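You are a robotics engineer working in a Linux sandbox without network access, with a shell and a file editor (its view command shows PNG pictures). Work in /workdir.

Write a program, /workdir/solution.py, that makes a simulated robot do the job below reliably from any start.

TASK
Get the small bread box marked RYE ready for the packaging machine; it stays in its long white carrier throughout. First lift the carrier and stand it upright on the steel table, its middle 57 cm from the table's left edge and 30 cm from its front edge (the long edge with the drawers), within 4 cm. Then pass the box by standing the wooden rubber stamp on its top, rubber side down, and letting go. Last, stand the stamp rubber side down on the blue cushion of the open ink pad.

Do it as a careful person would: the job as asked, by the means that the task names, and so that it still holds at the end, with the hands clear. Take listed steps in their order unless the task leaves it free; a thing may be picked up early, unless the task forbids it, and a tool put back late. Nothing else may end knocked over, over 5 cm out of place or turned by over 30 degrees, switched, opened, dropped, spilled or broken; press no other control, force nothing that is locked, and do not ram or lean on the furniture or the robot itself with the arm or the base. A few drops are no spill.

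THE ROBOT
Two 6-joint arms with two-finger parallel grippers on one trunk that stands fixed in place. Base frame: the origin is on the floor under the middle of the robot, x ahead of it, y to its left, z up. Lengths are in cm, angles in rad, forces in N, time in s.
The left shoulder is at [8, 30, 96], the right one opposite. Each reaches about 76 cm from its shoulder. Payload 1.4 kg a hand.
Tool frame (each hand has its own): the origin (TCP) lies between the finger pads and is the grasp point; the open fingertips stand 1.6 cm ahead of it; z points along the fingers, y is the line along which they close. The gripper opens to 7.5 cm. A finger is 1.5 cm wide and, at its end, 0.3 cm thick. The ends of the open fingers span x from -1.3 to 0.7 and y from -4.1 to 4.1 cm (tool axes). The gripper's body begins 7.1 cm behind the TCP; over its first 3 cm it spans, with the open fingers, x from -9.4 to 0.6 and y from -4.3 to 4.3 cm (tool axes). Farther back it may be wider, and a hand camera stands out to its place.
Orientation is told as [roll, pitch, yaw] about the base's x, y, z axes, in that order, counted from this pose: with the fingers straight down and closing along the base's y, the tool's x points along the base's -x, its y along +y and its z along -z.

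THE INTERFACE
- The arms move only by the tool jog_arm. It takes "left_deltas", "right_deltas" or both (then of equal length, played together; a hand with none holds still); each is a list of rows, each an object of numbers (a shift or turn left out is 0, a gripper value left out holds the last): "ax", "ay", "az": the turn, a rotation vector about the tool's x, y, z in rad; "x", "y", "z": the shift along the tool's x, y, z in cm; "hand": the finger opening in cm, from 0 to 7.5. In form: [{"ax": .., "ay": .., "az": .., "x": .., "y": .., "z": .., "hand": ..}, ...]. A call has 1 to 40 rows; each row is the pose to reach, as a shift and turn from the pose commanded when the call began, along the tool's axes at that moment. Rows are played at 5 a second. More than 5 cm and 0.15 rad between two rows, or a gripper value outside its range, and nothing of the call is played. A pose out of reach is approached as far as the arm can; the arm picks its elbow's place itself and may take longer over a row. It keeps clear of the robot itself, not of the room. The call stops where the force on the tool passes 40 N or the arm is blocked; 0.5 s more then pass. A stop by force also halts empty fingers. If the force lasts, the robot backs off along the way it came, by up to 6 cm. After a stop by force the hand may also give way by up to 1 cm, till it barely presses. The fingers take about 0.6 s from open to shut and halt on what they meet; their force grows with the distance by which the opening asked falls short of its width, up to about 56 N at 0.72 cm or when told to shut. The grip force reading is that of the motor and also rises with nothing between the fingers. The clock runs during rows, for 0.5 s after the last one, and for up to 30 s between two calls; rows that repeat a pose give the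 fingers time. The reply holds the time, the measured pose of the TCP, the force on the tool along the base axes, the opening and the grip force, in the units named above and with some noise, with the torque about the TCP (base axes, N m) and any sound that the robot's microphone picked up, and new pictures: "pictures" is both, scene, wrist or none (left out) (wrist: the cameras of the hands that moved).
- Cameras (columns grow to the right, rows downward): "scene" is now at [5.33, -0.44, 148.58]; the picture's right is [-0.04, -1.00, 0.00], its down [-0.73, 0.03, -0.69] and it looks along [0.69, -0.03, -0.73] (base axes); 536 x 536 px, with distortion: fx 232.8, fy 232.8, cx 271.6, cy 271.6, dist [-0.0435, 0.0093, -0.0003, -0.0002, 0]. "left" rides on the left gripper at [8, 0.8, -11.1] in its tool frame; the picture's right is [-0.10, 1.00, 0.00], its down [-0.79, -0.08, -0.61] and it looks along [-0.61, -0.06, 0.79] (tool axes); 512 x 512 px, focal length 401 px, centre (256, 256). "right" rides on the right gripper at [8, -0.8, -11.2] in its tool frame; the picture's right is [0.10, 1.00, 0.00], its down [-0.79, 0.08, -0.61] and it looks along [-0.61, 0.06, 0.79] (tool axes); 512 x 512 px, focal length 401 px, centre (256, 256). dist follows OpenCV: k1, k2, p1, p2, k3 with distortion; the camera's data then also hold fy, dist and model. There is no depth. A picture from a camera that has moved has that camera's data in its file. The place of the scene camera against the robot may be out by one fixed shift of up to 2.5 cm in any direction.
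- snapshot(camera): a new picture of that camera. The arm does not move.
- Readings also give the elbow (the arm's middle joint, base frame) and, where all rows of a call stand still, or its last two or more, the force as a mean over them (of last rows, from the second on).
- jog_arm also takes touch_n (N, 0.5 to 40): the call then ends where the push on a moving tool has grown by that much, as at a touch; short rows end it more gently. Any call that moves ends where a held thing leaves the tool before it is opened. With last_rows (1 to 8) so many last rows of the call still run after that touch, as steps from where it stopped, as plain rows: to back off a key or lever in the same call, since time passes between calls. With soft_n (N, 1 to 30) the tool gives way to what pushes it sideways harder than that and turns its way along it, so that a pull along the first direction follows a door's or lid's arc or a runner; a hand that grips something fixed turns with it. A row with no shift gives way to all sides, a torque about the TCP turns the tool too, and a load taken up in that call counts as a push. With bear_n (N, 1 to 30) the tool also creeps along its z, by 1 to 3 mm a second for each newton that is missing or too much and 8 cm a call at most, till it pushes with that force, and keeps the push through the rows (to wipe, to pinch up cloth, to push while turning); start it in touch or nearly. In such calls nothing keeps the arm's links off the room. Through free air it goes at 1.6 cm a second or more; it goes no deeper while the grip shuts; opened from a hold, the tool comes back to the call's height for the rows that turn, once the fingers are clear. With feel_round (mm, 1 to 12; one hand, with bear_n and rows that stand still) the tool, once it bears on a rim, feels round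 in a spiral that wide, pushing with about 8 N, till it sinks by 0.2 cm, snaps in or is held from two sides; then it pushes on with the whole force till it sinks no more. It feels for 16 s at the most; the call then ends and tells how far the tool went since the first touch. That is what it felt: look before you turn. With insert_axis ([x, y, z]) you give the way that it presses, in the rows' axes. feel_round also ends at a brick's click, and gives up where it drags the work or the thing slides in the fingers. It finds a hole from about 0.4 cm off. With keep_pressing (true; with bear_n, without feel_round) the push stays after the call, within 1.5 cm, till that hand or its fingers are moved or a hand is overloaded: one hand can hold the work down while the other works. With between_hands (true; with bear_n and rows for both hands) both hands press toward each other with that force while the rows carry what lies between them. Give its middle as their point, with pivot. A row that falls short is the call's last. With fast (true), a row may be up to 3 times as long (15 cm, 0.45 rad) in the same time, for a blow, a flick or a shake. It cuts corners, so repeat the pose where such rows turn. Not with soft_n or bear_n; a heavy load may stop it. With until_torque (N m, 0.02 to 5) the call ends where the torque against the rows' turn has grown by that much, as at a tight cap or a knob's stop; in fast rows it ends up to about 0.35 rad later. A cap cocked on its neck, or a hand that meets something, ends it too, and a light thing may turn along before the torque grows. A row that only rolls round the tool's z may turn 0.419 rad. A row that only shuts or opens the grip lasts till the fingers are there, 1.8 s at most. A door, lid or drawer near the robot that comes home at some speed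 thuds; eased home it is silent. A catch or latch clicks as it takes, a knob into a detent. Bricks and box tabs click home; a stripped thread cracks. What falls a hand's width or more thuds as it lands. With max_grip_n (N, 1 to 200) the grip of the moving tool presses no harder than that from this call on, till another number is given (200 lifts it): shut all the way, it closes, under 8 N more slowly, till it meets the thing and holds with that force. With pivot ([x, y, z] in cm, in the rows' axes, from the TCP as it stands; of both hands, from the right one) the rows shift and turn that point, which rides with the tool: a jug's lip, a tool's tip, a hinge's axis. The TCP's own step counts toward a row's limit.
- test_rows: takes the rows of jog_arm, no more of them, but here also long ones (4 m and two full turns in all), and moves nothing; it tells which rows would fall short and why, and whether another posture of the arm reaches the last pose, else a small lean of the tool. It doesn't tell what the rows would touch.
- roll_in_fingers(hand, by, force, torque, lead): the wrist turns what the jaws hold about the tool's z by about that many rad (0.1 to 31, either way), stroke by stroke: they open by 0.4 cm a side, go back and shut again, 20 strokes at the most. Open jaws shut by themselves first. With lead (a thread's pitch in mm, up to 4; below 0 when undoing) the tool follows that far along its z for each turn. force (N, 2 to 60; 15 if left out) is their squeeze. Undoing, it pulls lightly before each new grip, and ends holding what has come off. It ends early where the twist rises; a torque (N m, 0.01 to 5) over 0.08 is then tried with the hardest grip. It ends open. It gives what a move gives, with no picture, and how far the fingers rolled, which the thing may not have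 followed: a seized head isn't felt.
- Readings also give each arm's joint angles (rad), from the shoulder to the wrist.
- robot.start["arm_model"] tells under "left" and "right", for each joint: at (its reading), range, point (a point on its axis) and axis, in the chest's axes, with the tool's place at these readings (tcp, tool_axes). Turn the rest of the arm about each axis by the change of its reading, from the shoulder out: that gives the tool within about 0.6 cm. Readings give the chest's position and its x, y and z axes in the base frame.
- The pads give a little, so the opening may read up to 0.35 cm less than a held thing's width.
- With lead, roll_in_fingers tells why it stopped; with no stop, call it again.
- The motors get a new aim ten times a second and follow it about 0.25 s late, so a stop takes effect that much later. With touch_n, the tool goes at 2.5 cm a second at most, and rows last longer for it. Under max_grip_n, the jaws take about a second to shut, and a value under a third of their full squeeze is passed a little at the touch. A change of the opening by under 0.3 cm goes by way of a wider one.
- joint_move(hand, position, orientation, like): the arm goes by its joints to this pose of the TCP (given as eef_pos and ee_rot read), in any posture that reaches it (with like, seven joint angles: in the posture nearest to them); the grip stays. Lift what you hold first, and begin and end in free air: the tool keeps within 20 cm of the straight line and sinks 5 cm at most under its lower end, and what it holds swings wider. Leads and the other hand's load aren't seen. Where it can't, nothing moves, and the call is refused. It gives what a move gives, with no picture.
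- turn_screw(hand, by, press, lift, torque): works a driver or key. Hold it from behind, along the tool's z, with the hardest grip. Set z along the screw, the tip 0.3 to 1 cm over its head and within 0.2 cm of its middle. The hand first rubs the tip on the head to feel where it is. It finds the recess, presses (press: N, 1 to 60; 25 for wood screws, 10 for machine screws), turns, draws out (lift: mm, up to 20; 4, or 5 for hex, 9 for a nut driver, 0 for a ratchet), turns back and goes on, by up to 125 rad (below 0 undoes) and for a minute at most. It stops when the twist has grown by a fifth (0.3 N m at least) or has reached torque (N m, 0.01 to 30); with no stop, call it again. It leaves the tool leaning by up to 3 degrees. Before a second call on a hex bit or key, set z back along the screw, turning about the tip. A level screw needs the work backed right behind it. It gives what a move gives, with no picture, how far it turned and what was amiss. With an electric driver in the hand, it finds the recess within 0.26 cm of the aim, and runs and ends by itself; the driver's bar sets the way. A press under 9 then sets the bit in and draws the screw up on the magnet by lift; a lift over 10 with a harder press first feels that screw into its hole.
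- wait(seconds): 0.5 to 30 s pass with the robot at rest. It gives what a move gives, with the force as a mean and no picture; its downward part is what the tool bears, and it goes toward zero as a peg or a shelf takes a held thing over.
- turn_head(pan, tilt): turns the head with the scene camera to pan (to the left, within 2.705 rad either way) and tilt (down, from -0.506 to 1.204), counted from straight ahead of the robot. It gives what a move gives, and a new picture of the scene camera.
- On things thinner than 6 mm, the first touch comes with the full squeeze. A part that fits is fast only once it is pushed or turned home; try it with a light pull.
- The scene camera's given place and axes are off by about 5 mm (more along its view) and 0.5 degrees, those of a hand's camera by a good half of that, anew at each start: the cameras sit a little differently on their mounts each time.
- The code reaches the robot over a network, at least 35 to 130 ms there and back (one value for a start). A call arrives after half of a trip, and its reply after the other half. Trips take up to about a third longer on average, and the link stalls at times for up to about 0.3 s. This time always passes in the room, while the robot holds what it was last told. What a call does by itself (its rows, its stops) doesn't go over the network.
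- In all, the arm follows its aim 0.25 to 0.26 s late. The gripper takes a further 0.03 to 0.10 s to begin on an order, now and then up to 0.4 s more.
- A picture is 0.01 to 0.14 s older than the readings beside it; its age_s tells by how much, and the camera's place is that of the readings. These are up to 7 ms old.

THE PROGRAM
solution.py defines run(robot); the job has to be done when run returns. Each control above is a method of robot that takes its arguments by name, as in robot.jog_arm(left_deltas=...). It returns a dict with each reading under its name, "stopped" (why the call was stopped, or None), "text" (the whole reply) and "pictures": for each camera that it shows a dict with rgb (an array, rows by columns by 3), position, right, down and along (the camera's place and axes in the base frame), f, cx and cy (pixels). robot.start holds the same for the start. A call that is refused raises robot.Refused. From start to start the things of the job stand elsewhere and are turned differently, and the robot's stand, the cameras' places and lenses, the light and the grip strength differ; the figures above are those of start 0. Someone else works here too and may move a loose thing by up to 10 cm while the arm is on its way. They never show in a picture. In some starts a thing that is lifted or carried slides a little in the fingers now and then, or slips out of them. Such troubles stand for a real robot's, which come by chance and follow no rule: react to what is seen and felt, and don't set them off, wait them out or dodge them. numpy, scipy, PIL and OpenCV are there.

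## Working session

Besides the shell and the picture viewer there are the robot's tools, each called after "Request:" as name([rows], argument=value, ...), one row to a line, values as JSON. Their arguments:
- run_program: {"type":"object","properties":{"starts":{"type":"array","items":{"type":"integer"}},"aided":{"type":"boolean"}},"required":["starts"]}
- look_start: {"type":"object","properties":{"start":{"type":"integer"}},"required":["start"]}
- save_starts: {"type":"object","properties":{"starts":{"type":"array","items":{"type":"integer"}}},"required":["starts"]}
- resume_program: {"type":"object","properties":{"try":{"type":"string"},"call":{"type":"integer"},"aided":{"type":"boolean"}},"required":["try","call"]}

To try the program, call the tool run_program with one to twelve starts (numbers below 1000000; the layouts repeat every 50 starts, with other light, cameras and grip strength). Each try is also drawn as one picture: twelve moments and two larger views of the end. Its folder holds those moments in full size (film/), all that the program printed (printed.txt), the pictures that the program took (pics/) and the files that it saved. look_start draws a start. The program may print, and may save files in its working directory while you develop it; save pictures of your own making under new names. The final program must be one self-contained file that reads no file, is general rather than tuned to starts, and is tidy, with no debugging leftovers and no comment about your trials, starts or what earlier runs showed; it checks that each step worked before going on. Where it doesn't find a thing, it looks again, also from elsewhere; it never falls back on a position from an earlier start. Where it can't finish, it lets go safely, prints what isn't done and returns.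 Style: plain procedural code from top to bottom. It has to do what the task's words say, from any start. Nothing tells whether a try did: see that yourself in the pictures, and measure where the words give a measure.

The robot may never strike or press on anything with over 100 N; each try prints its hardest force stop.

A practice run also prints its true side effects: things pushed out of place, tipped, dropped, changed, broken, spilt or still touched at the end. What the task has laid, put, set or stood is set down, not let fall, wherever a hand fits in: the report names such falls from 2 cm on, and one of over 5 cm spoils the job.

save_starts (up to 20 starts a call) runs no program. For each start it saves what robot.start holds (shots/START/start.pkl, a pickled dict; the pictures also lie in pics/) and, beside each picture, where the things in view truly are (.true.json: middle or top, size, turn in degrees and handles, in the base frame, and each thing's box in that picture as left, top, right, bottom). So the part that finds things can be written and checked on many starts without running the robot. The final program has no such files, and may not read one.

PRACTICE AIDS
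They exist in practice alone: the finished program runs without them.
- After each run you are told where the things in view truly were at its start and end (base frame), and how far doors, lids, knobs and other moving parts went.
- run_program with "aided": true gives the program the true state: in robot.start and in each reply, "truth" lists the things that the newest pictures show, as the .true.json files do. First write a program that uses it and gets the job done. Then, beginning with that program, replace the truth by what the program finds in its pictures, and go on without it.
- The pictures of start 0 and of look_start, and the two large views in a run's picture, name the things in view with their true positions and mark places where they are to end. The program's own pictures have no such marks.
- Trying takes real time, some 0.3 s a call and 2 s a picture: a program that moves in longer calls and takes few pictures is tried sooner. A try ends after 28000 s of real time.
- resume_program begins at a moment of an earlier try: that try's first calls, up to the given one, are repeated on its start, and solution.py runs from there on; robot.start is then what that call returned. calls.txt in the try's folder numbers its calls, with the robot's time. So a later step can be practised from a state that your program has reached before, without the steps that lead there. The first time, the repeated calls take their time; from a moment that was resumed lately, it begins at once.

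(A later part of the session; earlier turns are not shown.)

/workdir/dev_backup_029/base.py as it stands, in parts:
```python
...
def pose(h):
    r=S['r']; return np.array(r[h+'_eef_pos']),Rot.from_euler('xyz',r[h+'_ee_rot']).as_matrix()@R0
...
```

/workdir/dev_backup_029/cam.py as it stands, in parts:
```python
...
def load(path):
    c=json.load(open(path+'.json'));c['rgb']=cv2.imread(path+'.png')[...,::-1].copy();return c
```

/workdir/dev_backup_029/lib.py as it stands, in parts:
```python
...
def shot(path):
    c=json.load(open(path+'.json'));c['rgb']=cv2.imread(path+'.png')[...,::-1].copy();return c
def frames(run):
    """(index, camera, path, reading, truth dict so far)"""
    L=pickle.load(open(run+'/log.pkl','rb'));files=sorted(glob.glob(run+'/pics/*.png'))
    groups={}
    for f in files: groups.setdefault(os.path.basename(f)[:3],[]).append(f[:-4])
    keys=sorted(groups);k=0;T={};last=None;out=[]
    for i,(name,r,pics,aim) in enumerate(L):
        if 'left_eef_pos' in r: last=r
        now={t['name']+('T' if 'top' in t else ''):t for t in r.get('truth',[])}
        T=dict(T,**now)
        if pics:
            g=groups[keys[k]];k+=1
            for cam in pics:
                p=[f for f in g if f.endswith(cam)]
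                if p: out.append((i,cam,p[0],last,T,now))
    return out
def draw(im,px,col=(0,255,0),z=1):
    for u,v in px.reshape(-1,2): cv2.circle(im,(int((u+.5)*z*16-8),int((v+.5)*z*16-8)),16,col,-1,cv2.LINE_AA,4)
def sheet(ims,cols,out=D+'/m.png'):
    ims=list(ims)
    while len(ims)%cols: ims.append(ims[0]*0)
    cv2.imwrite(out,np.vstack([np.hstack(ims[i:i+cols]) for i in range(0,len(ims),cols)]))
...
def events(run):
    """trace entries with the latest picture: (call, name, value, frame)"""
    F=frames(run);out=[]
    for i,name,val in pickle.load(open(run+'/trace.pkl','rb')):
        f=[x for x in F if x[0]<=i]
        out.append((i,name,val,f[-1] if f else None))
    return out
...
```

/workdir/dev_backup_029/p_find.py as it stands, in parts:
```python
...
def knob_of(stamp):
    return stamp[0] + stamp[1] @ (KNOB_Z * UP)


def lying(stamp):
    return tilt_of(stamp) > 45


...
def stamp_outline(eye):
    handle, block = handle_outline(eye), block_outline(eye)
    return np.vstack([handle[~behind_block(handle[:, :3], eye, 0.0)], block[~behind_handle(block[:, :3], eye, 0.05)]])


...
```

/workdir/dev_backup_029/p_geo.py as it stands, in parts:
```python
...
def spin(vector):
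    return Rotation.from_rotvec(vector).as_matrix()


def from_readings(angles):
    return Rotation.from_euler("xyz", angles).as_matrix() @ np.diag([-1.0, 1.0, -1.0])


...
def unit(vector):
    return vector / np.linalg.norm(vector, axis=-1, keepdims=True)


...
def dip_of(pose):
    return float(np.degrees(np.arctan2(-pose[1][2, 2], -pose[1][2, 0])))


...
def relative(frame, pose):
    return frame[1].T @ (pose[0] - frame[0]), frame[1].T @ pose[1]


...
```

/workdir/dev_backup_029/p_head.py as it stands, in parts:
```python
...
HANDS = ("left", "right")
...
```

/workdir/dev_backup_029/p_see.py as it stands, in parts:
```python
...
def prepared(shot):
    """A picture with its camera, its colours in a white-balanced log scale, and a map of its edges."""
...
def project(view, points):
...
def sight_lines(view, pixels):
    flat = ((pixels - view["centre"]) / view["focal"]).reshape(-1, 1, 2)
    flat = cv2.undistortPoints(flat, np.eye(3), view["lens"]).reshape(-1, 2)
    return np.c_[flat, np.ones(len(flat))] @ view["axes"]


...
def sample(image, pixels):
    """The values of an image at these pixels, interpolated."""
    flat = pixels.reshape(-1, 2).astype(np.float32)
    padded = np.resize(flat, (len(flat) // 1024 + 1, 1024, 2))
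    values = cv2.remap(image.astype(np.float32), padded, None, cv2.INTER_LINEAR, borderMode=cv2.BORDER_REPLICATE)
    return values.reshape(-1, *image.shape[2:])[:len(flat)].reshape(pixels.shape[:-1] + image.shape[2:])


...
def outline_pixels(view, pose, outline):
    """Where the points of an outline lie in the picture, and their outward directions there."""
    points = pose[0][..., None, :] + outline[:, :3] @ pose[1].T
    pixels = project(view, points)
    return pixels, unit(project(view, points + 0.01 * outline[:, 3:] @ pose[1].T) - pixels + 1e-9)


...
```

```bash
cd /workdir/dev; cat > t_w.py <<'E'
import re,glob,sys
rows=[]
for d in sorted(glob.glob('/workdir/runs/0[23]*')):
    n=int(d.split('/')[-1][:3])
    if n<20 or n in (29,31): continue
    try: L=open(d+'/log.txt').read().split('\n')
    except: continue
    on=False;prev={};cur=None;near=None
    for l in L:
        if 'stamp plan' in l or 'righting plan' in l: on=True
        if not on: continue
        m=re.match(r'>> stamp near \(<(\S+) (\S+) (\S+) y(\S+) t(\S+)>, (\S+)\)',l)
        if m: near=[float(x) for x in m.groups()]
        m=re.match(r'#(\d+) (\w) \[(.*?)\] dip (\S+) hd (\S+) q (\S+) Fz \S+ w (\S+) t (\S+)',l)
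        if m:
            h=m[2];w=float(m[7]);t=float(m[8])
            if prev.get(h,7.5)>7 and 1<w<7 and near:
                cur=dict(run=d.split('/')[-1],call=m[1],h=h,dip=float(m[4]),q=float(m[6]),w=w,t=t,lying=near[4]>45,qual=near[5],slip=None,wmin=w);rows.append(cur)
            elif cur and cur['h']==h and prev.get(h,7.5)<7 and prev.get(h)>1:
                if w<1: cur['slip']=t-cur['t']
                elif w<7: cur['wmin']=min(cur['wmin'],w)
            prev[h]=w
import numpy as np
S=[r for r in rows if not r['lying']]
print(len(S),'grips')
for lo,hi in ((0,2.45),(2.45,2.6),(2.6,2.7),(2.7,2.8),(2.8,2.9),(2.9,3.0),(3,4)):
    s=[r for r in S if lo<=r['w']<hi];print(lo,hi,len(s),'slips',sum(r['slip'] is not None for r in s),'dips',np.round(np.percentile([r['dip'] for r in s],[10,50,90])) if s else '', 'shrunk',sum(r['w']-r['wmin']>.05 for r in s))
for r in rows:
    if r['slip'] is not None or r['w']<2.6: print(r)
E
python3 t_w.py
```

```text
244 grips
0 2.45 1 slips 1 dips [14. 14. 14.] shrunk 0
2.45 2.6 1 slips 1 dips [14. 14. 14.] shrunk 0
2.6 2.7 0 slips 0 dips  shrunk 0
2.7 2.8 27 slips 2 dips [21. 29. 35.] shrunk 0
2.8 2.9 167 slips 5 dips [14. 29. 35.] shrunk 1
2.9 3.0 48 slips 0 dips [17. 27. 35.] shrunk 0
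3 4 0 slips 0 dips  shrunk 0
{'run': '020_start62', 'call': '96', 'h': 'r', 'dip': 30.0, 'q': 1.89, 'w': 2.83, 't': 141.0, 'lying': False, 'qual': 0.75, 'slip': 4.0, 'wmin': 2.83}
{'run': '020_start62', 'call': '201', 'h': 'r', 'dip': 31.0, 'q': 0.91, 'w': 2.83, 't': 376.0, 'lying': False, 'qual': 0.75, 'slip': 3.0, 'wmin': 2.83}
{'run': '021_start71', 'call': '98', 'h': 'r', 'dip': 29.0, 'q': 0.93, 'w': 2.77, 't': 160.0, 'lying': False, 'qual': 0.82, 'slip': 2.0, 'wmin': 2.77}
{'run': '021_start71', 'call': '116', 'h': 'r', 'dip': 29.0, 'q': 0.82, 'w': 2.74, 't': 216.0, 'lying': False, 'qual': 0.8, 'slip': 10.0, 'wmin': 2.74}
{'run': '028_start201', 'call': '74', 'h': 'r', 'dip': 4.0, 'q': 0.81, 'w': 2.83, 't': 164.0, 'lying': False, 'qual': 0.57, 'slip': 2.0, 'wmin': 2.83}
{'run': '030_start201', 'call': '51', 'h': 'r', 'dip': 3.0, 'q': 1.14, 'w': 2.8, 't': 100.0, 'lying': False, 'qual': 0.64, 'slip': 4.0, 'wmin': 2.8}
{'run': '030_start253', 'call': '97', 'h': 'r', 'dip': 23.0, 'q': 1.05, 'w': 2.86, 't': 160.0, 'lying': False, 'qual': 0.82, 'slip': 2.0, 'wmin': 2.86}
{'run': '032_start34', 'call': '72', 'h': 'r', 'dip': 14.0, 'q': 2.35, 'w': 2.57, 't': 116.0, 'lying': False, 'qual': 0.83, 'slip': 3.0, 'wmin': 2.57}
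{'run': '032_start34', 'call': '208', 'h': 'r', 'dip': 14.0, 'q': 2.3, 'w': 2.4, 't': 436.0, 'lying': False, 'qual': 0.77, 'slip': 3.0, 'wmin': 2.4}
{'run': '032_start34', 'call': '231', 'h': 'r', 'dip': 49.0, 'q': 1.41, 'w': 2.41, 't': 494.0, 'lying': True, 'qual': 0.8, 'slip': None, 'wmin': 2.41}
```

```bash
cd /workdir/dev; cat > t_g.py <<'E'
from lib import *
run=sys.argv[1];calls=list(map(int,sys.argv[2:]));ims=[]
for i,name,val,f in events(run):
    if i in calls and name.startswith('stamp'):
        s=shot(f[2]);v=prepared(s);pose,q=val
        px,_=outline_pixels(v,pose,stamp_outline(pose[1].T@(v['eye']-pose[0])))
        im=s['rgb'][...,::-1].copy();draw(im,px);im=im[::-1,::-1].copy()
        r=f[3];h=f[1];tool=np.array(r[h+'_eef_pos']),from_readings(r[h+'_ee_rot'])
        k=relative(tool,(knob_of(pose),pose[1]))[0]
        cv2.putText(im,'%d %s q%.2f knob %s'%(i,name,q,k.round(1)),(5,20),0,.55,(0,255,255),2);ims.append(im)
sheet(ims,3)
E
python3 t_g.py ../runs/032_start34 68 71 74 204 207 210
```

```text
(no output)
```

View /workdir/dev/m.png

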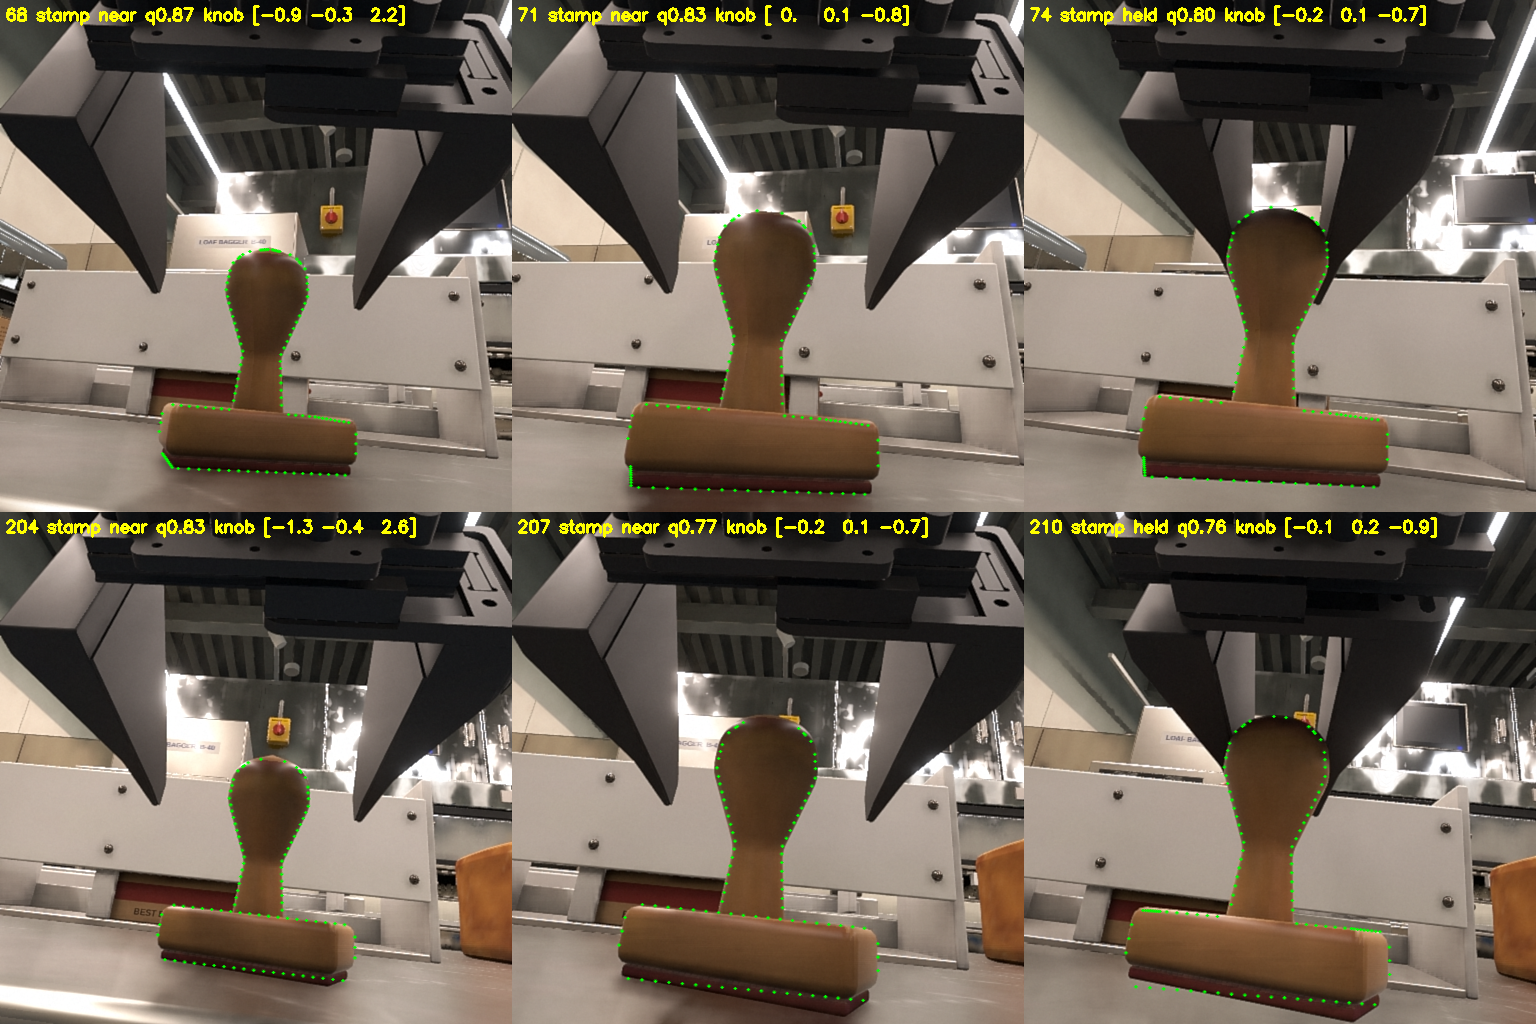

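```bash
cd /workdir/dev; cat > t_w2.py <<'E'
from lib import *
for d in sys.argv[1:]:
    L=pickle.load(open(d+'/log.pkl','rb'));prev={'left':7.5,'right':7.5};out=[]
    for i,(name,r,pics,aim) in enumerate(L):
        if 'left_gripper_width' not in r: continue
        for h in HANDS:
            w=r[h+'_gripper_width']
            if prev[h]>7 and w<7: out.append('%s %.2f/%.0f'%(h[0],w,r[h+'_gripper_force']))
            if 1<prev[h]<7 and w<0.2: out.append('SLIP')
            prev[h]=w
    print(d.split('/')[-1],' '.join(out))
E
python3 t_w2.py ../runs/032_* ../runs/030_* ../runs/028_* ../runs/020_start62 ../runs/021_start71
```

```text
032_start34 l 0.78/60 r 0.78/60 l 2.85/42 r 2.57/42 SLIP l 3.02/40 l 3.01/41 l 2.89/42 r 2.40/42 SLIP r 2.41/42
030_start201 l 0.78/56 r 0.81/56 r 2.80/41 SLIP
030_start219 l 0.81/50 r 0.78/50 r 2.83/50 r 2.86/51 l 2.80/50 l 2.83/50 l 2.83/49
030_start253 l 0.81/59 r 0.78/58 l 0.81/59 r 0.78/60 r 2.86/41 r 2.86/41 SLIP r 2.86/41 l 2.89/41
030_start256 l 0.78/50 r 0.78/50 l 2.86/50 r 2.73/50 l 2.86/50
030_start260 l 0.79/51 r 0.80/51 r 2.83/45 r 2.86/46 l 2.86/44
030_start263 l 0.78/53 r 0.78/53 r 2.84/42 r 2.77/42
030_start266 l 0.78/56 r 0.78/56 r 2.85/42 r 2.89/42
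030_start270 l 0.78/56 r 0.78/56 l 2.89/44 r 2.86/43 r 2.86/42 l 2.83/44
030_start272 l 0.81/56 r 0.79/56 r 2.86/42 r 2.87/41 l 2.87/42
030_start275 l 0.78/60 r 0.78/60 r 2.75/41 r 2.89/42
030_start277 l 0.79/53 r 0.79/54 l 2.86/42 r 2.92/43 r 2.82/43 l 2.86/43
030_start279 l 0.78/50 r 0.81/49 r 2.80/50 r 2.86/50 l 2.88/49
028_start121 l 0.78/50 r 0.78/50 r 2.89/50 r 2.89/50 l 2.89/50
028_start122 l 0.78/56 r 0.78/56 r 2.88/42 r 2.86/42 l 2.86/44
028_start123 l 0.78/55 r 0.78/55 r 2.82/44 r 2.88/41 l 2.91/42
028_start124 l 0.82/60 r 0.78/60 l 2.99/42 r 2.82/42 r 2.86/41 l 2.92/41
028_start125 l 0.79/59 r 0.79/60 r 2.77/42 r 2.86/42
028_start126 l 0.78/60 r 0.78/60 r 2.94/42 r 2.88/42 l 2.91/42
028_start127 l 0.78/54 r 0.78/54 l 2.86/42 r 2.86/42 r 2.86/43 l 2.86/43
028_start128 l 0.78/50 r 0.78/50 r 2.72/50 r 2.86/50 l 2.89/50
028_start129 l 0.78/50 r 0.82/50 r 2.90/50 r 2.94/50 l 2.83/50
028_start161 l 0.81/51 r 0.78/51 r 2.83/45 r 2.86/46
028_start162 l 0.81/51 r 0.79/51 l 2.77/45 r 2.82/44 r 2.82/45 l 2.77/45
028_start201 l 0.78/56 r 0.83/56 r 2.80/42 r 2.83/44 SLIP
020_start62 l 0.79/51 r 0.79/51 l 0.79/51 r 0.79/51 l 2.86/45 r 2.83/45 SLIP l 3.13/42 l 3.00/41 r 2.81/44 r 2.83/45 SLIP r 2.79/46 l 2.83/45
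021_start71 l 0.78/50 r 0.78/50 l 0.78/50 r 0.78/50 r 2.81/50 r 2.77/50 SLIP r 2.74/50 SLIP r 2.85/50 l 2.85/50
```

```bash
cd /workdir/dev; cat > t_w3.py <<'E'
from lib import *
rows=[]
for d in sorted(glob.glob('/workdir/runs/0[23]*')):
    n=int(d.split('/')[-1][:3])
    if n<21 or n in (29,31) or not os.path.exists(d+'/log.pkl'): continue
    L=pickle.load(open(d+'/log.pkl','rb'));ev=events(d);last=None
    for i,name,val,f in ev:
        if name=='stamp near': last=(val,f)
        if name=='stamp held' and last:
            pose,q=val;r=f[3];h=f[1];tool=np.array(r[h+'_eef_pos']),from_readings(r[h+'_ee_rot'])
            r0=last[1][3];tool0=np.array(r0[h+'_eef_pos']),from_readings(r0[h+'_ee_rot'])
            k=relative(tool,(knob_of(pose),pose[1]))[0];k0=relative(tool0,(knob_of(last[0][0]),pose[1]))[0]
            rows.append(dict(run=d,path=f[2],path0=last[1][2],h=h,k=k,k0=k0,w=r[h+'_gripper_width'],dip=dip_of(tool),q=q,lying=lying(pose),F=r[h+'_gripper_force']));last=None
pickle.dump(rows,open('/tmp/grips.pkl','wb'))
S=[r for r in rows if not r['lying']];print(len(S))
for h in HANDS:
    s=[r for r in S if r['h']==h];K=np.array([r['k'] for r in s]);K0=np.array([r['k0'] for r in s]);w=np.array([r['w'] for r in s]);dip=np.array([r['dip'] for r in s])
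    print(h,len(s),'held',K.mean(0).round(2),K.std(0).round(2),'before',K0.mean(0).round(2),K0.std(0).round(2),'w',w.mean().round(2),w.std().round(3))
    print(' corr',[round(np.corrcoef(x,w)[0,1],2) for x in (*K.T,*K0.T,dip)])
for r in sorted(S,key=lambda r:r['w'])[:25]: print(r['run'][-12:],r['h'][0],r['w'],r['k'].round(2),r['k0'].round(2),round(r['dip']),round(r['q'],2),r['F'])
print()
for r in sorted(S,key=lambda r:-r['w'])[:12]: print(r['run'][-12:],r['h'][0],r['w'],r['k'].round(2),r['k0'].round(2),round(r['dip']),round(r['q'],2),r['F'])
E
python3 t_w3.py
```

```text
203
left 74 held [-0.24 -0.04 -0.72] [0.28 0.21 0.25] before [-0.31  0.03 -0.65] [0.19 0.17 0.21] w 2.86 0.053
 corr [np.float64(0.25), np.float64(-0.09), np.float64(0.43), np.float64(0.16), np.float64(0.12), np.float64(0.46), np.float64(0.04)]
right 129 held [-0.21 -0.   -0.76] [0.24 0.15 0.23] before [-0.22 -0.01 -0.67] [0.2  0.19 0.23] w 2.86 0.071
 corr [np.float64(-0.04), np.float64(-0.07), np.float64(0.38), np.float64(-0.07), np.float64(-0.14), np.float64(0.24), np.float64(0.12)]
/032_start34 r 2.4 [-0.11  0.15 -0.92] [-0.22  0.09 -0.66] 15 0.76 41.5
/032_start34 r 2.57 [-0.17  0.08 -0.75] [ 0.    0.05 -0.77] 15 0.8 41.5
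026_start108 r 2.72 [-0.07  0.29 -1.35] [-0.14 -0.06 -1.  ] 31 0.73 41.0
028_start128 r 2.72 [ 0.17  0.03 -1.23] [-0.31 -0.06 -0.44] 31 0.75 51.1
030_start256 r 2.73 [-0.02 -0.05 -0.77] [-0.   -0.37 -0.66] 22 0.79 50.0
/021_start71 r 2.74 [-0.17  0.26 -0.8 ] [-0.17 -0.11 -0.75] 30 0.83 50.0
/021_start70 l 2.75 [-0.7   0.11 -1.25] [-0.5  -0.25 -0.85] 37 0.79 44.6
027_start109 r 2.75 [-0.21 -0.17 -0.95] [-0.26  0.08 -0.9 ] 23 0.81 41.1
027_start109 r 2.75 [-0.29 -0.04 -1.12] [-0.19 -0.18 -1.02] 22 0.71 41.3
030_start275 r 2.75 [-0.29  0.18 -0.93] [-0.08  0.24 -1.08] 27 0.74 41.3
030_start277 r 2.75 [ 0.17 -0.19 -1.17] [-0.25 -0.08 -1.14] 14 0.77 43.2
/021_start72 l 2.77 [-0.58  0.06 -0.98] [-0.35  0.23 -0.78] 37 0.76 41.4
/025_start77 l 2.77 [-0.2  -0.02 -0.66] [-0.16 -0.14 -0.61] 37 0.83 42.8
026_start107 l 2.77 [-0.28 -0.21 -0.66] [-0.27  0.22 -1.23] 37 0.73 40.8
027_start112 l 2.77 [-0.3  -0.3  -0.98] [-0.31 -0.18 -0.94] 37 0.75 45.1
028_start125 r 2.77 [-0.22 -0.14 -1.34] [-0.24  0.34 -0.92] 28 0.79 41.3
028_start162 l 2.77 [-0.11  0.05 -1.12] [-0.5  -0.18 -1.03] 36 0.77 45.3
028_start162 l 2.77 [-0.31  0.12 -0.85] [-0.27 -0.36 -0.82] 37 0.78 45.7
030_start263 r 2.77 [-0.13  0.26 -1.1 ] [-0.18  0.02 -0.53] 22 0.78 42.2
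026_start108 r 2.78 [-0.32  0.26 -0.52] [-0.37  0.14 -0.61] 30 0.71 41.2
027_start117 l 2.78 [-0.5  -0.18 -0.81] [-0.58  0.03 -0.63] 37 0.84 41.0
027_start151 r 2.78 [-0.19  0.1  -0.64] [-0.07  0.01 -0.66] 6 0.7 43.9
027_start151 l 2.78 [-0.49 -0.11 -1.09] [-0.43 -0.03 -1.13] 28 0.76 41.7
027_start112 r 2.79 [-0.74 -0.12 -0.87] [-0.54  0.23 -0.98] 25 0.78 45.1
/021_start70 l 2.8 [ 0.21  0.09 -0.46] [-0.13 -0.17 -0.42] 36 0.8 41.6

027_start120 l 3.07 [-0.08 -0.22 -0.47] [-0.18 -0.18 -0.63] 36 0.79 0.7
028_start124 l 2.99 [ 0.1  -0.33 -0.52] [-0.26  0.24 -0.48] 36 0.84 42.3
027_start111 r 2.98 [-0.23  0.07 -0.6 ] [-0.05 -0.17 -0.6 ] 29 0.79 45.8
027_start114 r 2.98 [-0.18 -0.11 -0.6 ] [-0.06  0.03 -0.58] 18 0.78 43.4
027_start169 r 2.97 [-0.19 -0.04 -0.65] [-0.27 -0.16 -0.72] 18 0.82 49.8
027_start111 r 2.96 [-0.73  0.08 -0.87] [-0.69  0.07 -0.91] 24 0.8 44.6
/021_start72 r 2.95 [-0.52  0.08 -0.12] [-0.18 -0.39 -0.65] 35 0.74 42.5
026_start102 r 2.95 [-0.43  0.11 -0.28] [-0.25 -0.16 -0.14] 20 0.83 49.6
027_start114 r 2.95 [ 0.02 -0.07 -0.76] [-0.28  0.11 -0.42] 19 0.83 43.2
/021_start64 l 2.94 [-0.04  0.2  -0.51] [-0.09 -0.19 -0.6 ] 36 0.82 43.0
026_start103 l 2.94 [-0.12 -0.12 -0.7 ] [-0.45  0.16 -0.38] 37 0.78 41.2
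027_start169 r 2.94 [-0.26  0.05 -0.6 ] [-0.26  0.03 -0.53] 20 0.89 50.1
```

```bash
cd /workdir/dev; cat > t_tip.py <<'E'
from lib import *
R=pickle.load(open('/tmp/grips.pkl','rb'));S=sorted([r for r in R if not r['lying']],key=lambda r:r['w'])
pick=S[:8]+S[-9:-1];ims=[]
for r in pick:
    s=shot(r['path0']);v=prepared(s)
    f=[x for x in frames(r['run']) if x[2]==r['path0']][0];h=r['h'];rd=f[3];tool=np.array(rd[h+'_eef_pos']),from_readings(rd[h+'_ee_rot'])
    pts=np.array([[x,y,z] for y in (-3.75,3.75) for x,z in ((-0.3,1.6),(-0.3,0.6),(-0.3,-0.6))])
    px=project(v,tool[0]+pts@tool[1].T)
    im=s['rgb'][...,::-1].copy();im=(255*(im/255.)**.6).astype(np.uint8);draw(im,px,(0,0,255));c=px.mean(0).astype(int)
    im=im[c[1]-70:c[1]+70,c[0]-150:c[0]+150][::-1,::-1];im=cv2.resize(im,None,fx=1.3,fy=1.3,interpolation=cv2.INTER_CUBIC)
    cv2.putText(im,'%s %s w%.2f %s'%(r['run'][-12:],h[0],r['w'],r['k0'].round(1)),(3,175),0,.45,(0,255,255),1);ims.append(im)
sheet(ims,4)
E
python3 t_tip.py
```

```text
(no output)
```

View /workdir/dev/m.png

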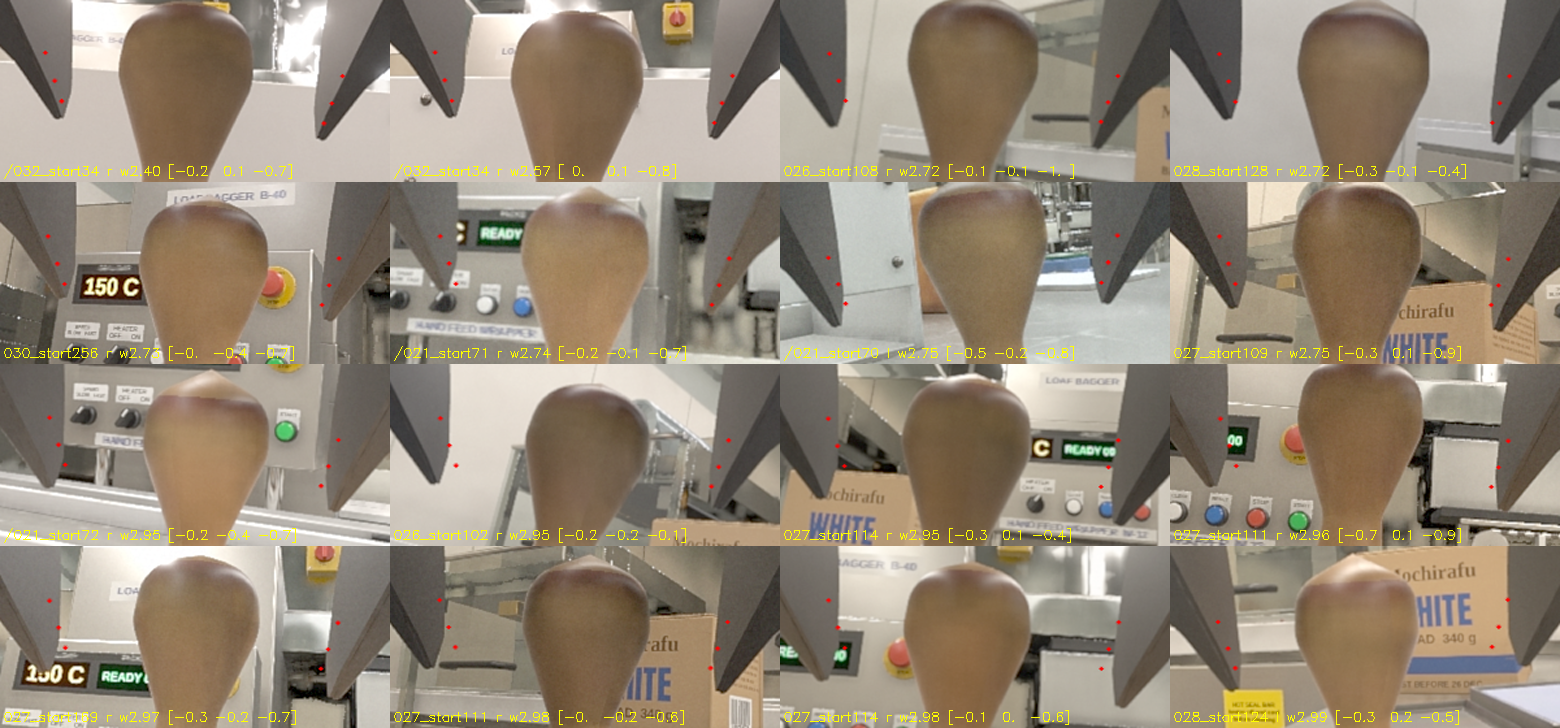

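```bash
cd /workdir/dev; cat > t_fin.py <<'E'
from lib import *
run=sys.argv[1];F=frames(run);ims=[]
for h in HANDS:
    fs=[f for f in F if f[1]==h and f[3][h+'_gripper_width']>7.3]
    A=np.array([cv2.imread(f[2]+'.png') for f in fs]);print(h,len(fs),[f[0] for f in fs])
    ims+= [A[0],A[1],(255*(np.percentile(A,80,axis=0)/255)**.6).astype(np.uint8)]
sheet(ims,3)
E
python3 t_fin.py ../runs/030_start270
```

```text
left 12 [0, 9, 41, 43, 45, 59, 109, 111, 113, 115, 120, 137]
right 11 [0, 10, 62, 64, 66, 68, 84, 88, 90, 92, 106]
```

View /workdir/dev/m.png

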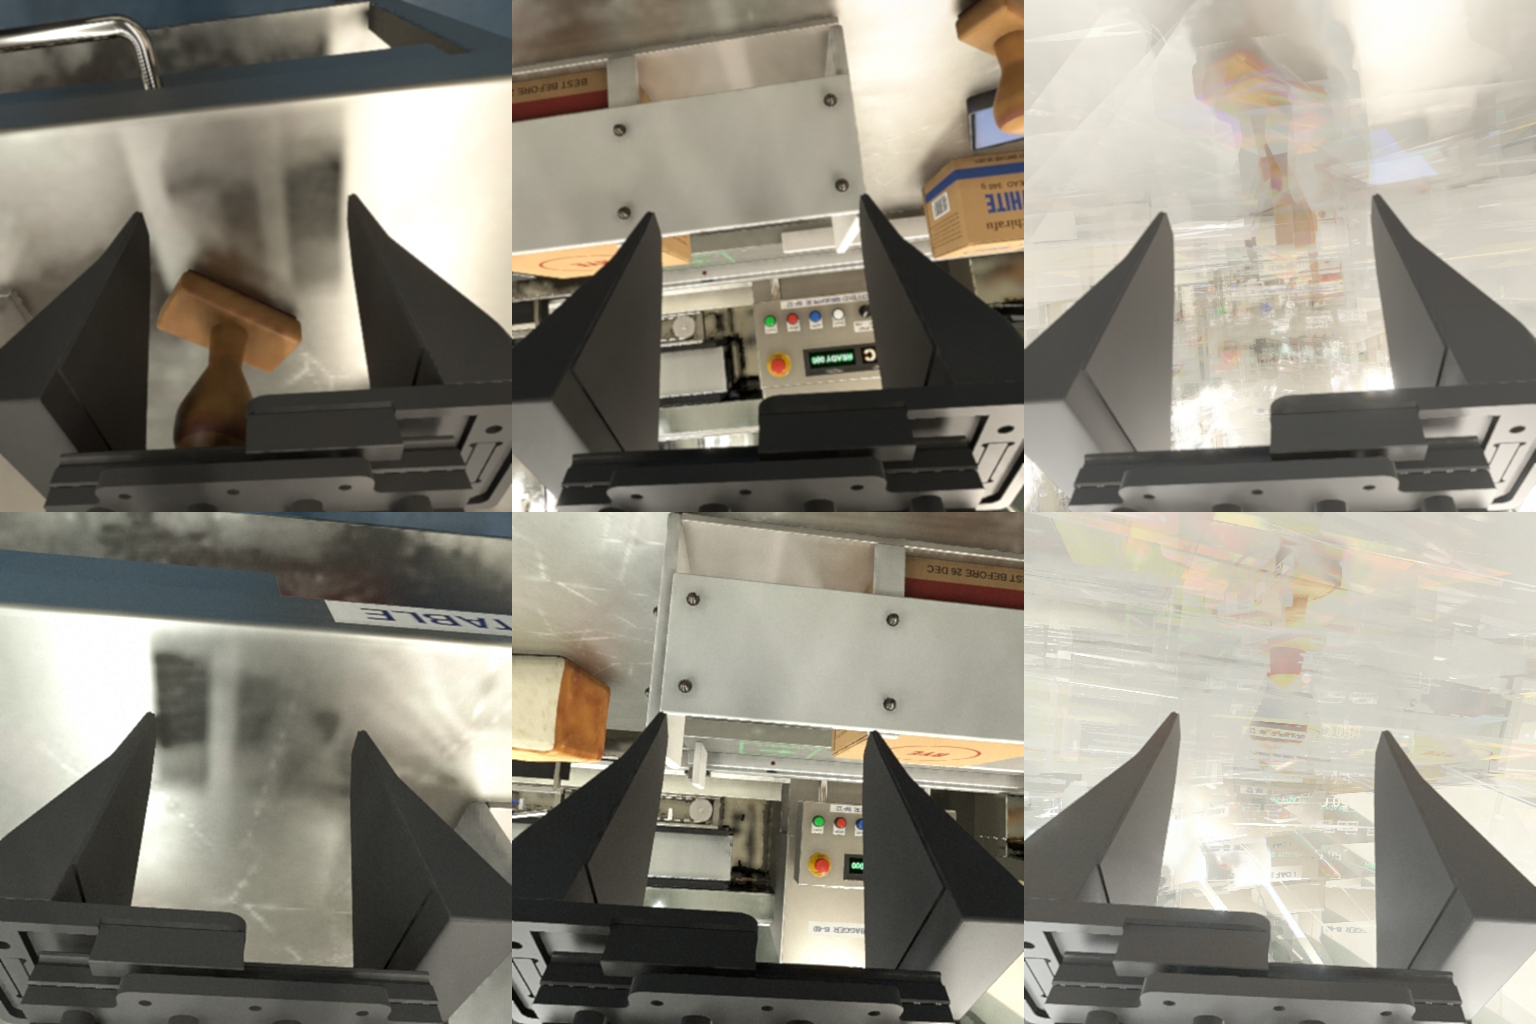

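```bash
cd /workdir/dev; cat > t_fin2.py <<'E'
from lib import *
data=[]
for d in sorted(glob.glob('/workdir/runs/0[23]*')):
    n=int(d.split('/')[-1][:3])
    if n not in (25,26,27,28,30,32,21) or not os.path.exists(d+'/log.pkl'): continue
    F=frames(d)
    for h in HANDS:
        fs=[f for f in F if f[1]==h and f[3][h+'_gripper_width']>7.4]
        if len(fs)<2: continue
        f=fs[0];s=shot(f[2]);tool=np.array(f[3][h+'_eef_pos']),from_readings(f[3][h+'_ee_rot'])
        A=np.array([cv2.imread(f[2]+'.png',0) for f in fs]);g=np.percentile(A,85,axis=0).astype(np.float32)
        eye=tool[1].T@(np.array(s['position'])-tool[0]);axes=np.array([s['right'],s['down'],s['along']])@tool[1]
        data.append(dict(run=d,h=h,g=g.astype(np.uint8),eye=eye,axes=axes,focal=np.array([s['f'],s.get('fy',s['f'])]),centre=np.array([s['cx'],s['cy']]),lens=np.array(s.get('dist',np.zeros(5)),float),paths=[(f[0],f[2],f[3]) for f in fs]))
pickle.dump(data,open('/tmp/fing.pkl','wb'));print(len(data))
for h in HANDS:
    E=np.array([d['eye'] for d in data if d['h']==h]);print(h,E.mean(0).round(2),E.std(0).round(2),np.std([d['focal'][0] for d in data]),np.abs([d['lens'] for d in data]).max(0))
d=[x for x in data if 'start270' in x['run']]
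def on(d,px,axis,val):
    r=sight_lines(d,np.array([px],float))[0];return (d['eye']+r*(val-d['eye'][axis])/r[axis]).round(2)
L,R=d
print('inner',[on(L,p,1,-3.75) for p in ((143,214),(149,237),(146,380))],[on(L,p,1,3.75) for p in ((350,197),(348,222),(365,340))])
print('inner',[on(R,p,1,-3.75) for p in ((155,202),(156,225),(139,340))],[on(R,p,1,3.75) for p in ((357,221),(351,245),(353,380))])
print('outer',[on(L,p,0,0.5) for p in ((137,212),(107,258),(30,330))],[on(L,p,0,0.5) for p in ((355,195),(387,235),(480,310))])
print('outer',[on(R,p,0,0.5) for p in ((149,201),(118,240),(30,310))],[on(R,p,0,0.5) for p in ((363,219),(398,265),(480,335))])
E
python3 t_fin2.py
```

```text
132
left [  8.01   0.78 -11.16] [0.03 0.03 0.02] 1.1368683772161603e-13 [0. 0. 0. 0. 0.]
right [  8.    -0.79 -11.14] [0.05 0.05 0.04] 1.1368683772161603e-13 [0. 0. 0. 0. 0.]
inner [array([ 1.13, -3.75,  0.55]), array([ 0.25, -3.75,  0.44]), array([-2.58, -3.75, -3.47])] [array([-0.26,  3.75,  2.9 ]), array([-1.53,  3.75,  3.04]), array([-4.15,  3.75, -1.11])]
inner [array([ 0.21, -3.75,  1.87]), array([-0.77, -3.75,  1.79]), array([-3.15, -3.75, -1.87])] [array([0.42, 3.75, 1.38]), array([-0.59,  3.75,  1.25]), array([-3.44,  3.75, -2.79])]
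outer [array([ 0.5 , -4.44,  1.82]), array([ 0.5 , -4.76, -0.96]), array([ 0.5 , -5.97, -3.93])] [array([0.5 , 3.68, 1.71]), array([ 0.5 ,  4.16, -0.91]), array([ 0.5 ,  5.51, -4.28])]
outer [array([ 0.5 , -3.86,  1.42]), array([ 0.5 , -4.29, -1.05]), array([ 0.5 , -5.57, -4.18])] [array([0.5 , 3.97, 1.43]), array([ 0.5 ,  4.54, -1.21]), array([ 0.5 ,  5.97, -3.99])]
```

```bash
cd /workdir/dev; cat > t_fin3.py <<'E'
from lib import *
from scipy.sparse import lil_matrix
data=pickle.load(open('/tmp/fing.pkl','rb'))
# mirrored polyline: far outer, knee, tip outer, tip inner, knee inner, far inner
V=np.array([[.5,5.75,-4.1],[.5,4.42,-1.05],[.5,4.02,1.6],[.3,3.75,1.6],[-.7,3.75,1.6],[-3.3,3.75,-2.3]])
SEG=[(0,1,10),(1,2,8),(2,3,1),(3,4,4),(4,5,16)]
def pts(V):
    P=[];D=[]
    for s in (-1,1):
        W=V*[1,s,1]
        for a,b,n in SEG:
            t=(np.arange(n)+.5)/n;P+=list(W[a]+(W[b]-W[a])*t[:,None]);D+=[(W[b]-W[a])*s]*n
    return np.array(P),np.array(D)
def pix(d,V,c):
    P,D=pts(V);R=spin(c[3:]);f=lambda X:project(d,(X-d['eye'])@R.T+d['eye']+c[:3])
    p=f(P);t=unit(f(P+.01*D)-p);return p,np.c_[-t[:,1],t[:,0]]
C=np.zeros((len(data),6))
for d in data: d['G']=cv2.GaussianBlur(d['g'].astype(np.float32),(0,0),.8)
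p,n=pix(data[0],V,C[0]);sg=np.sign((sample(data[0]['G'],p+12*n)-sample(data[0]['G'],p-12*n)).mean());print(sg)
def targets(d,c,search):
    p,n=pix(d,V,c);n=n*sg;st=np.arange(-search,search+.1,.25);ac=p[:,None]+st[:,None]*n[:,None]
    m=sample(d['G'],ac+n[:,None])-sample(d['G'],ac-n[:,None]);b=m.argmax(1);return ac[np.arange(len(p)),b],n,m.max(1)>25
rob=lambda e:np.sign(e)*np.sqrt(np.log1p(e**2))
for it,search in enumerate((25,10,5,3,3)):
    T=[targets(d,c,search) for d,c in zip(data,C)];sc=max(search/4,.7)
    def res(d,t,V,c): return np.r_[rob(((pix(d,V,c)[0]-t[0])*t[1]).sum(1)*t[2]/sc),c[:3]/.4,c[3:]/.006]
    for k,(d,t) in enumerate(zip(data,T)): C[k]=least_squares(lambda c:res(d,t,V,c),C[k],x_scale=[1,1,1,.05,.05,.05],max_nfev=15).x
    if it:
        for rep in range(3):
            V[:,0]+=C[:,0].mean();V[:,2]+=C[:,2].mean();C[:,[0,2]]-=C[:,[0,2]].mean(0);V0=V.copy()
            V=least_squares(lambda v:np.r_[np.concatenate([res(d,t,v.reshape(-1,3),c) for d,t,c in zip(data,T,C)]),(v-V0.ravel())*10,(v.reshape(-1,3)[3:,1]-3.75)*300],V.ravel(),max_nfev=4).x.reshape(-1,3)
            for k,(d,t) in enumerate(zip(data,T)): C[k]=least_squares(lambda c:res(d,t,V,c),C[k],x_scale=[1,1,1,.05,.05,.05],max_nfev=8).x
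    e=np.concatenate([(((pix(d,V,c)[0]-t[0])*t[1]).sum(1))[t[2]] for d,t,c in zip(data,T,C)])
    print(it,np.percentile(abs(e),[50,90]).round(2),V.round(2).tolist())
for h in HANDS:
    c=C[[d['h']==h for d in data]];print(h,c.mean(0).round(3),c.std(0).round(3))
K=np.array([-0.3,0,-0.6])
SH={(d['run'],d['h']):(K-d['eye'])@spin(c[3:]).T+d['eye']+c[:3]-K for d,c in zip(data,C)}
pickle.dump(SH,open('/tmp/shifts.pkl','wb'))
R=[r for r in pickle.load(open('/tmp/grips.pkl','rb')) if not r['lying'] and (r['run'],r['h']) in SH]
k=np.array([r['k']-SH[r['run'],r['h']] for r in R]);w=np.array([r['w'] for r in R])
print('true knob',k.mean(0).round(2),k.std(0).round(2),[round(np.corrcoef(x,w)[0,1],2) for x in k.T])
for i in np.argsort(w)[:14]: print(R[i]['run'][-12:],R[i]['h'],w[i],k[i].round(2),SH[R[i]['run'],R[i]['h']].round(2))
im=np.full((700,700,3),255,np.uint8)
for (x,y,z),ww in zip(k,w): cv2.putText(im,'%d'%round(ww*100-200),(int(400+z*180),int(350+x*180)),0,.38,(int(np.clip((ww-2.75)*1200,0,255)),0,int(np.clip((2.95-ww)*1200,0,255))),1)
cv2.line(im,(400,0),(400,700),(0,0,0));cv2.line(im,(0,350),(700,350),(0,0,0));cv2.imwrite('m.png',im)
E
time python3 t_fin3.py
```

```text
1.0
0 [0.58 1.43] [[0.5, 5.75, -4.1], [0.5, 4.42, -1.05], [0.5, 4.02, 1.6], [0.3, 3.75, 1.6], [-0.7, 3.75, 1.6], [-3.3, 3.75, -2.3]]
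1 [0.2  0.64] [[0.75, 5.64, -4.19], [0.72, 4.44, -1.23], [0.71, 3.96, 1.58], [0.49, 3.75, 1.52], [-0.57, 3.75, 1.49], [-3.27, 3.75, -2.2]]
2 [0.18 0.6 ] [[0.81, 5.61, -4.27], [0.75, 4.44, -1.32], [0.72, 3.95, 1.57], [0.49, 3.75, 1.53], [-0.6, 3.75, 1.47], [-3.29, 3.76, -2.21]]
3 [0.19 0.55] [[0.84, 5.6, -4.33], [0.77, 4.43, -1.35], [0.72, 3.94, 1.62], [0.42, 3.75, 1.53], [-0.62, 3.74, 1.44], [-3.27, 3.76, -2.15]]
4 [0.21 0.58] [[0.86, 5.58, -4.34], [0.78, 4.43, -1.37], [0.71, 3.92, 1.71], [0.36, 3.75, 1.54], [-0.63, 3.74, 1.43], [-3.18, 3.76, -2.04]]
left [-0.006  0.001  0.005  0.002 -0.    -0.001] [0.241 0.195 0.272 0.003 0.003 0.002]
right [ 0.007 -0.023 -0.005 -0.     0.     0.001] [0.262 0.137 0.303 0.003 0.003 0.002]
true knob [-0.22  0.   -0.76] [0.36 0.05 0.4 ] [np.float64(-0.37), np.float64(-0.08), np.float64(0.77)]
/032_start34 right 2.4 [ 0.7  0.1 -1.8] [-0.8   0.05  0.87]
/032_start34 right 2.57 [ 0.63  0.03 -1.62] [-0.8   0.05  0.87]
026_start108 right 2.72 [ 0.33  0.11 -2.03] [-0.41  0.18  0.68]
028_start128 right 2.72 [ 0.54 -0.01 -1.44] [-0.37  0.03  0.21]
030_start256 right 2.73 [ 0.59  0.05 -1.01] [-0.61 -0.1   0.24]
/021_start71 right 2.74 [ 0.49  0.03 -0.92] [-0.66  0.22  0.12]
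027_start109 right 2.75 [ 0.21 -0.02 -1.59] [-0.42 -0.15  0.64]
/021_start70 left 2.75 [-0.38 -0.01 -1.53] [-0.32  0.12  0.28]
027_start109 right 2.75 [ 0.13  0.11 -1.76] [-0.42 -0.15  0.64]
030_start275 right 2.75 [-0.43  0.04 -0.9 ] [ 0.15  0.13 -0.04]
030_start277 right 2.75 [ 0.43 -0.05 -1.06] [-0.26 -0.14 -0.11]
028_start162 left 2.77 [-0.51  0.04 -1.1 ] [0.2  0.08 0.25]
027_start112 left 2.77 [-0.13 -0.03 -1.13] [-0.17 -0.27  0.15]
026_start107 left 2.77 [-0.31 -0.16 -0.36] [ 0.03 -0.05 -0.3 ]
real	0m43.969s
user	0m48.880s
sys	0m0.132s
```

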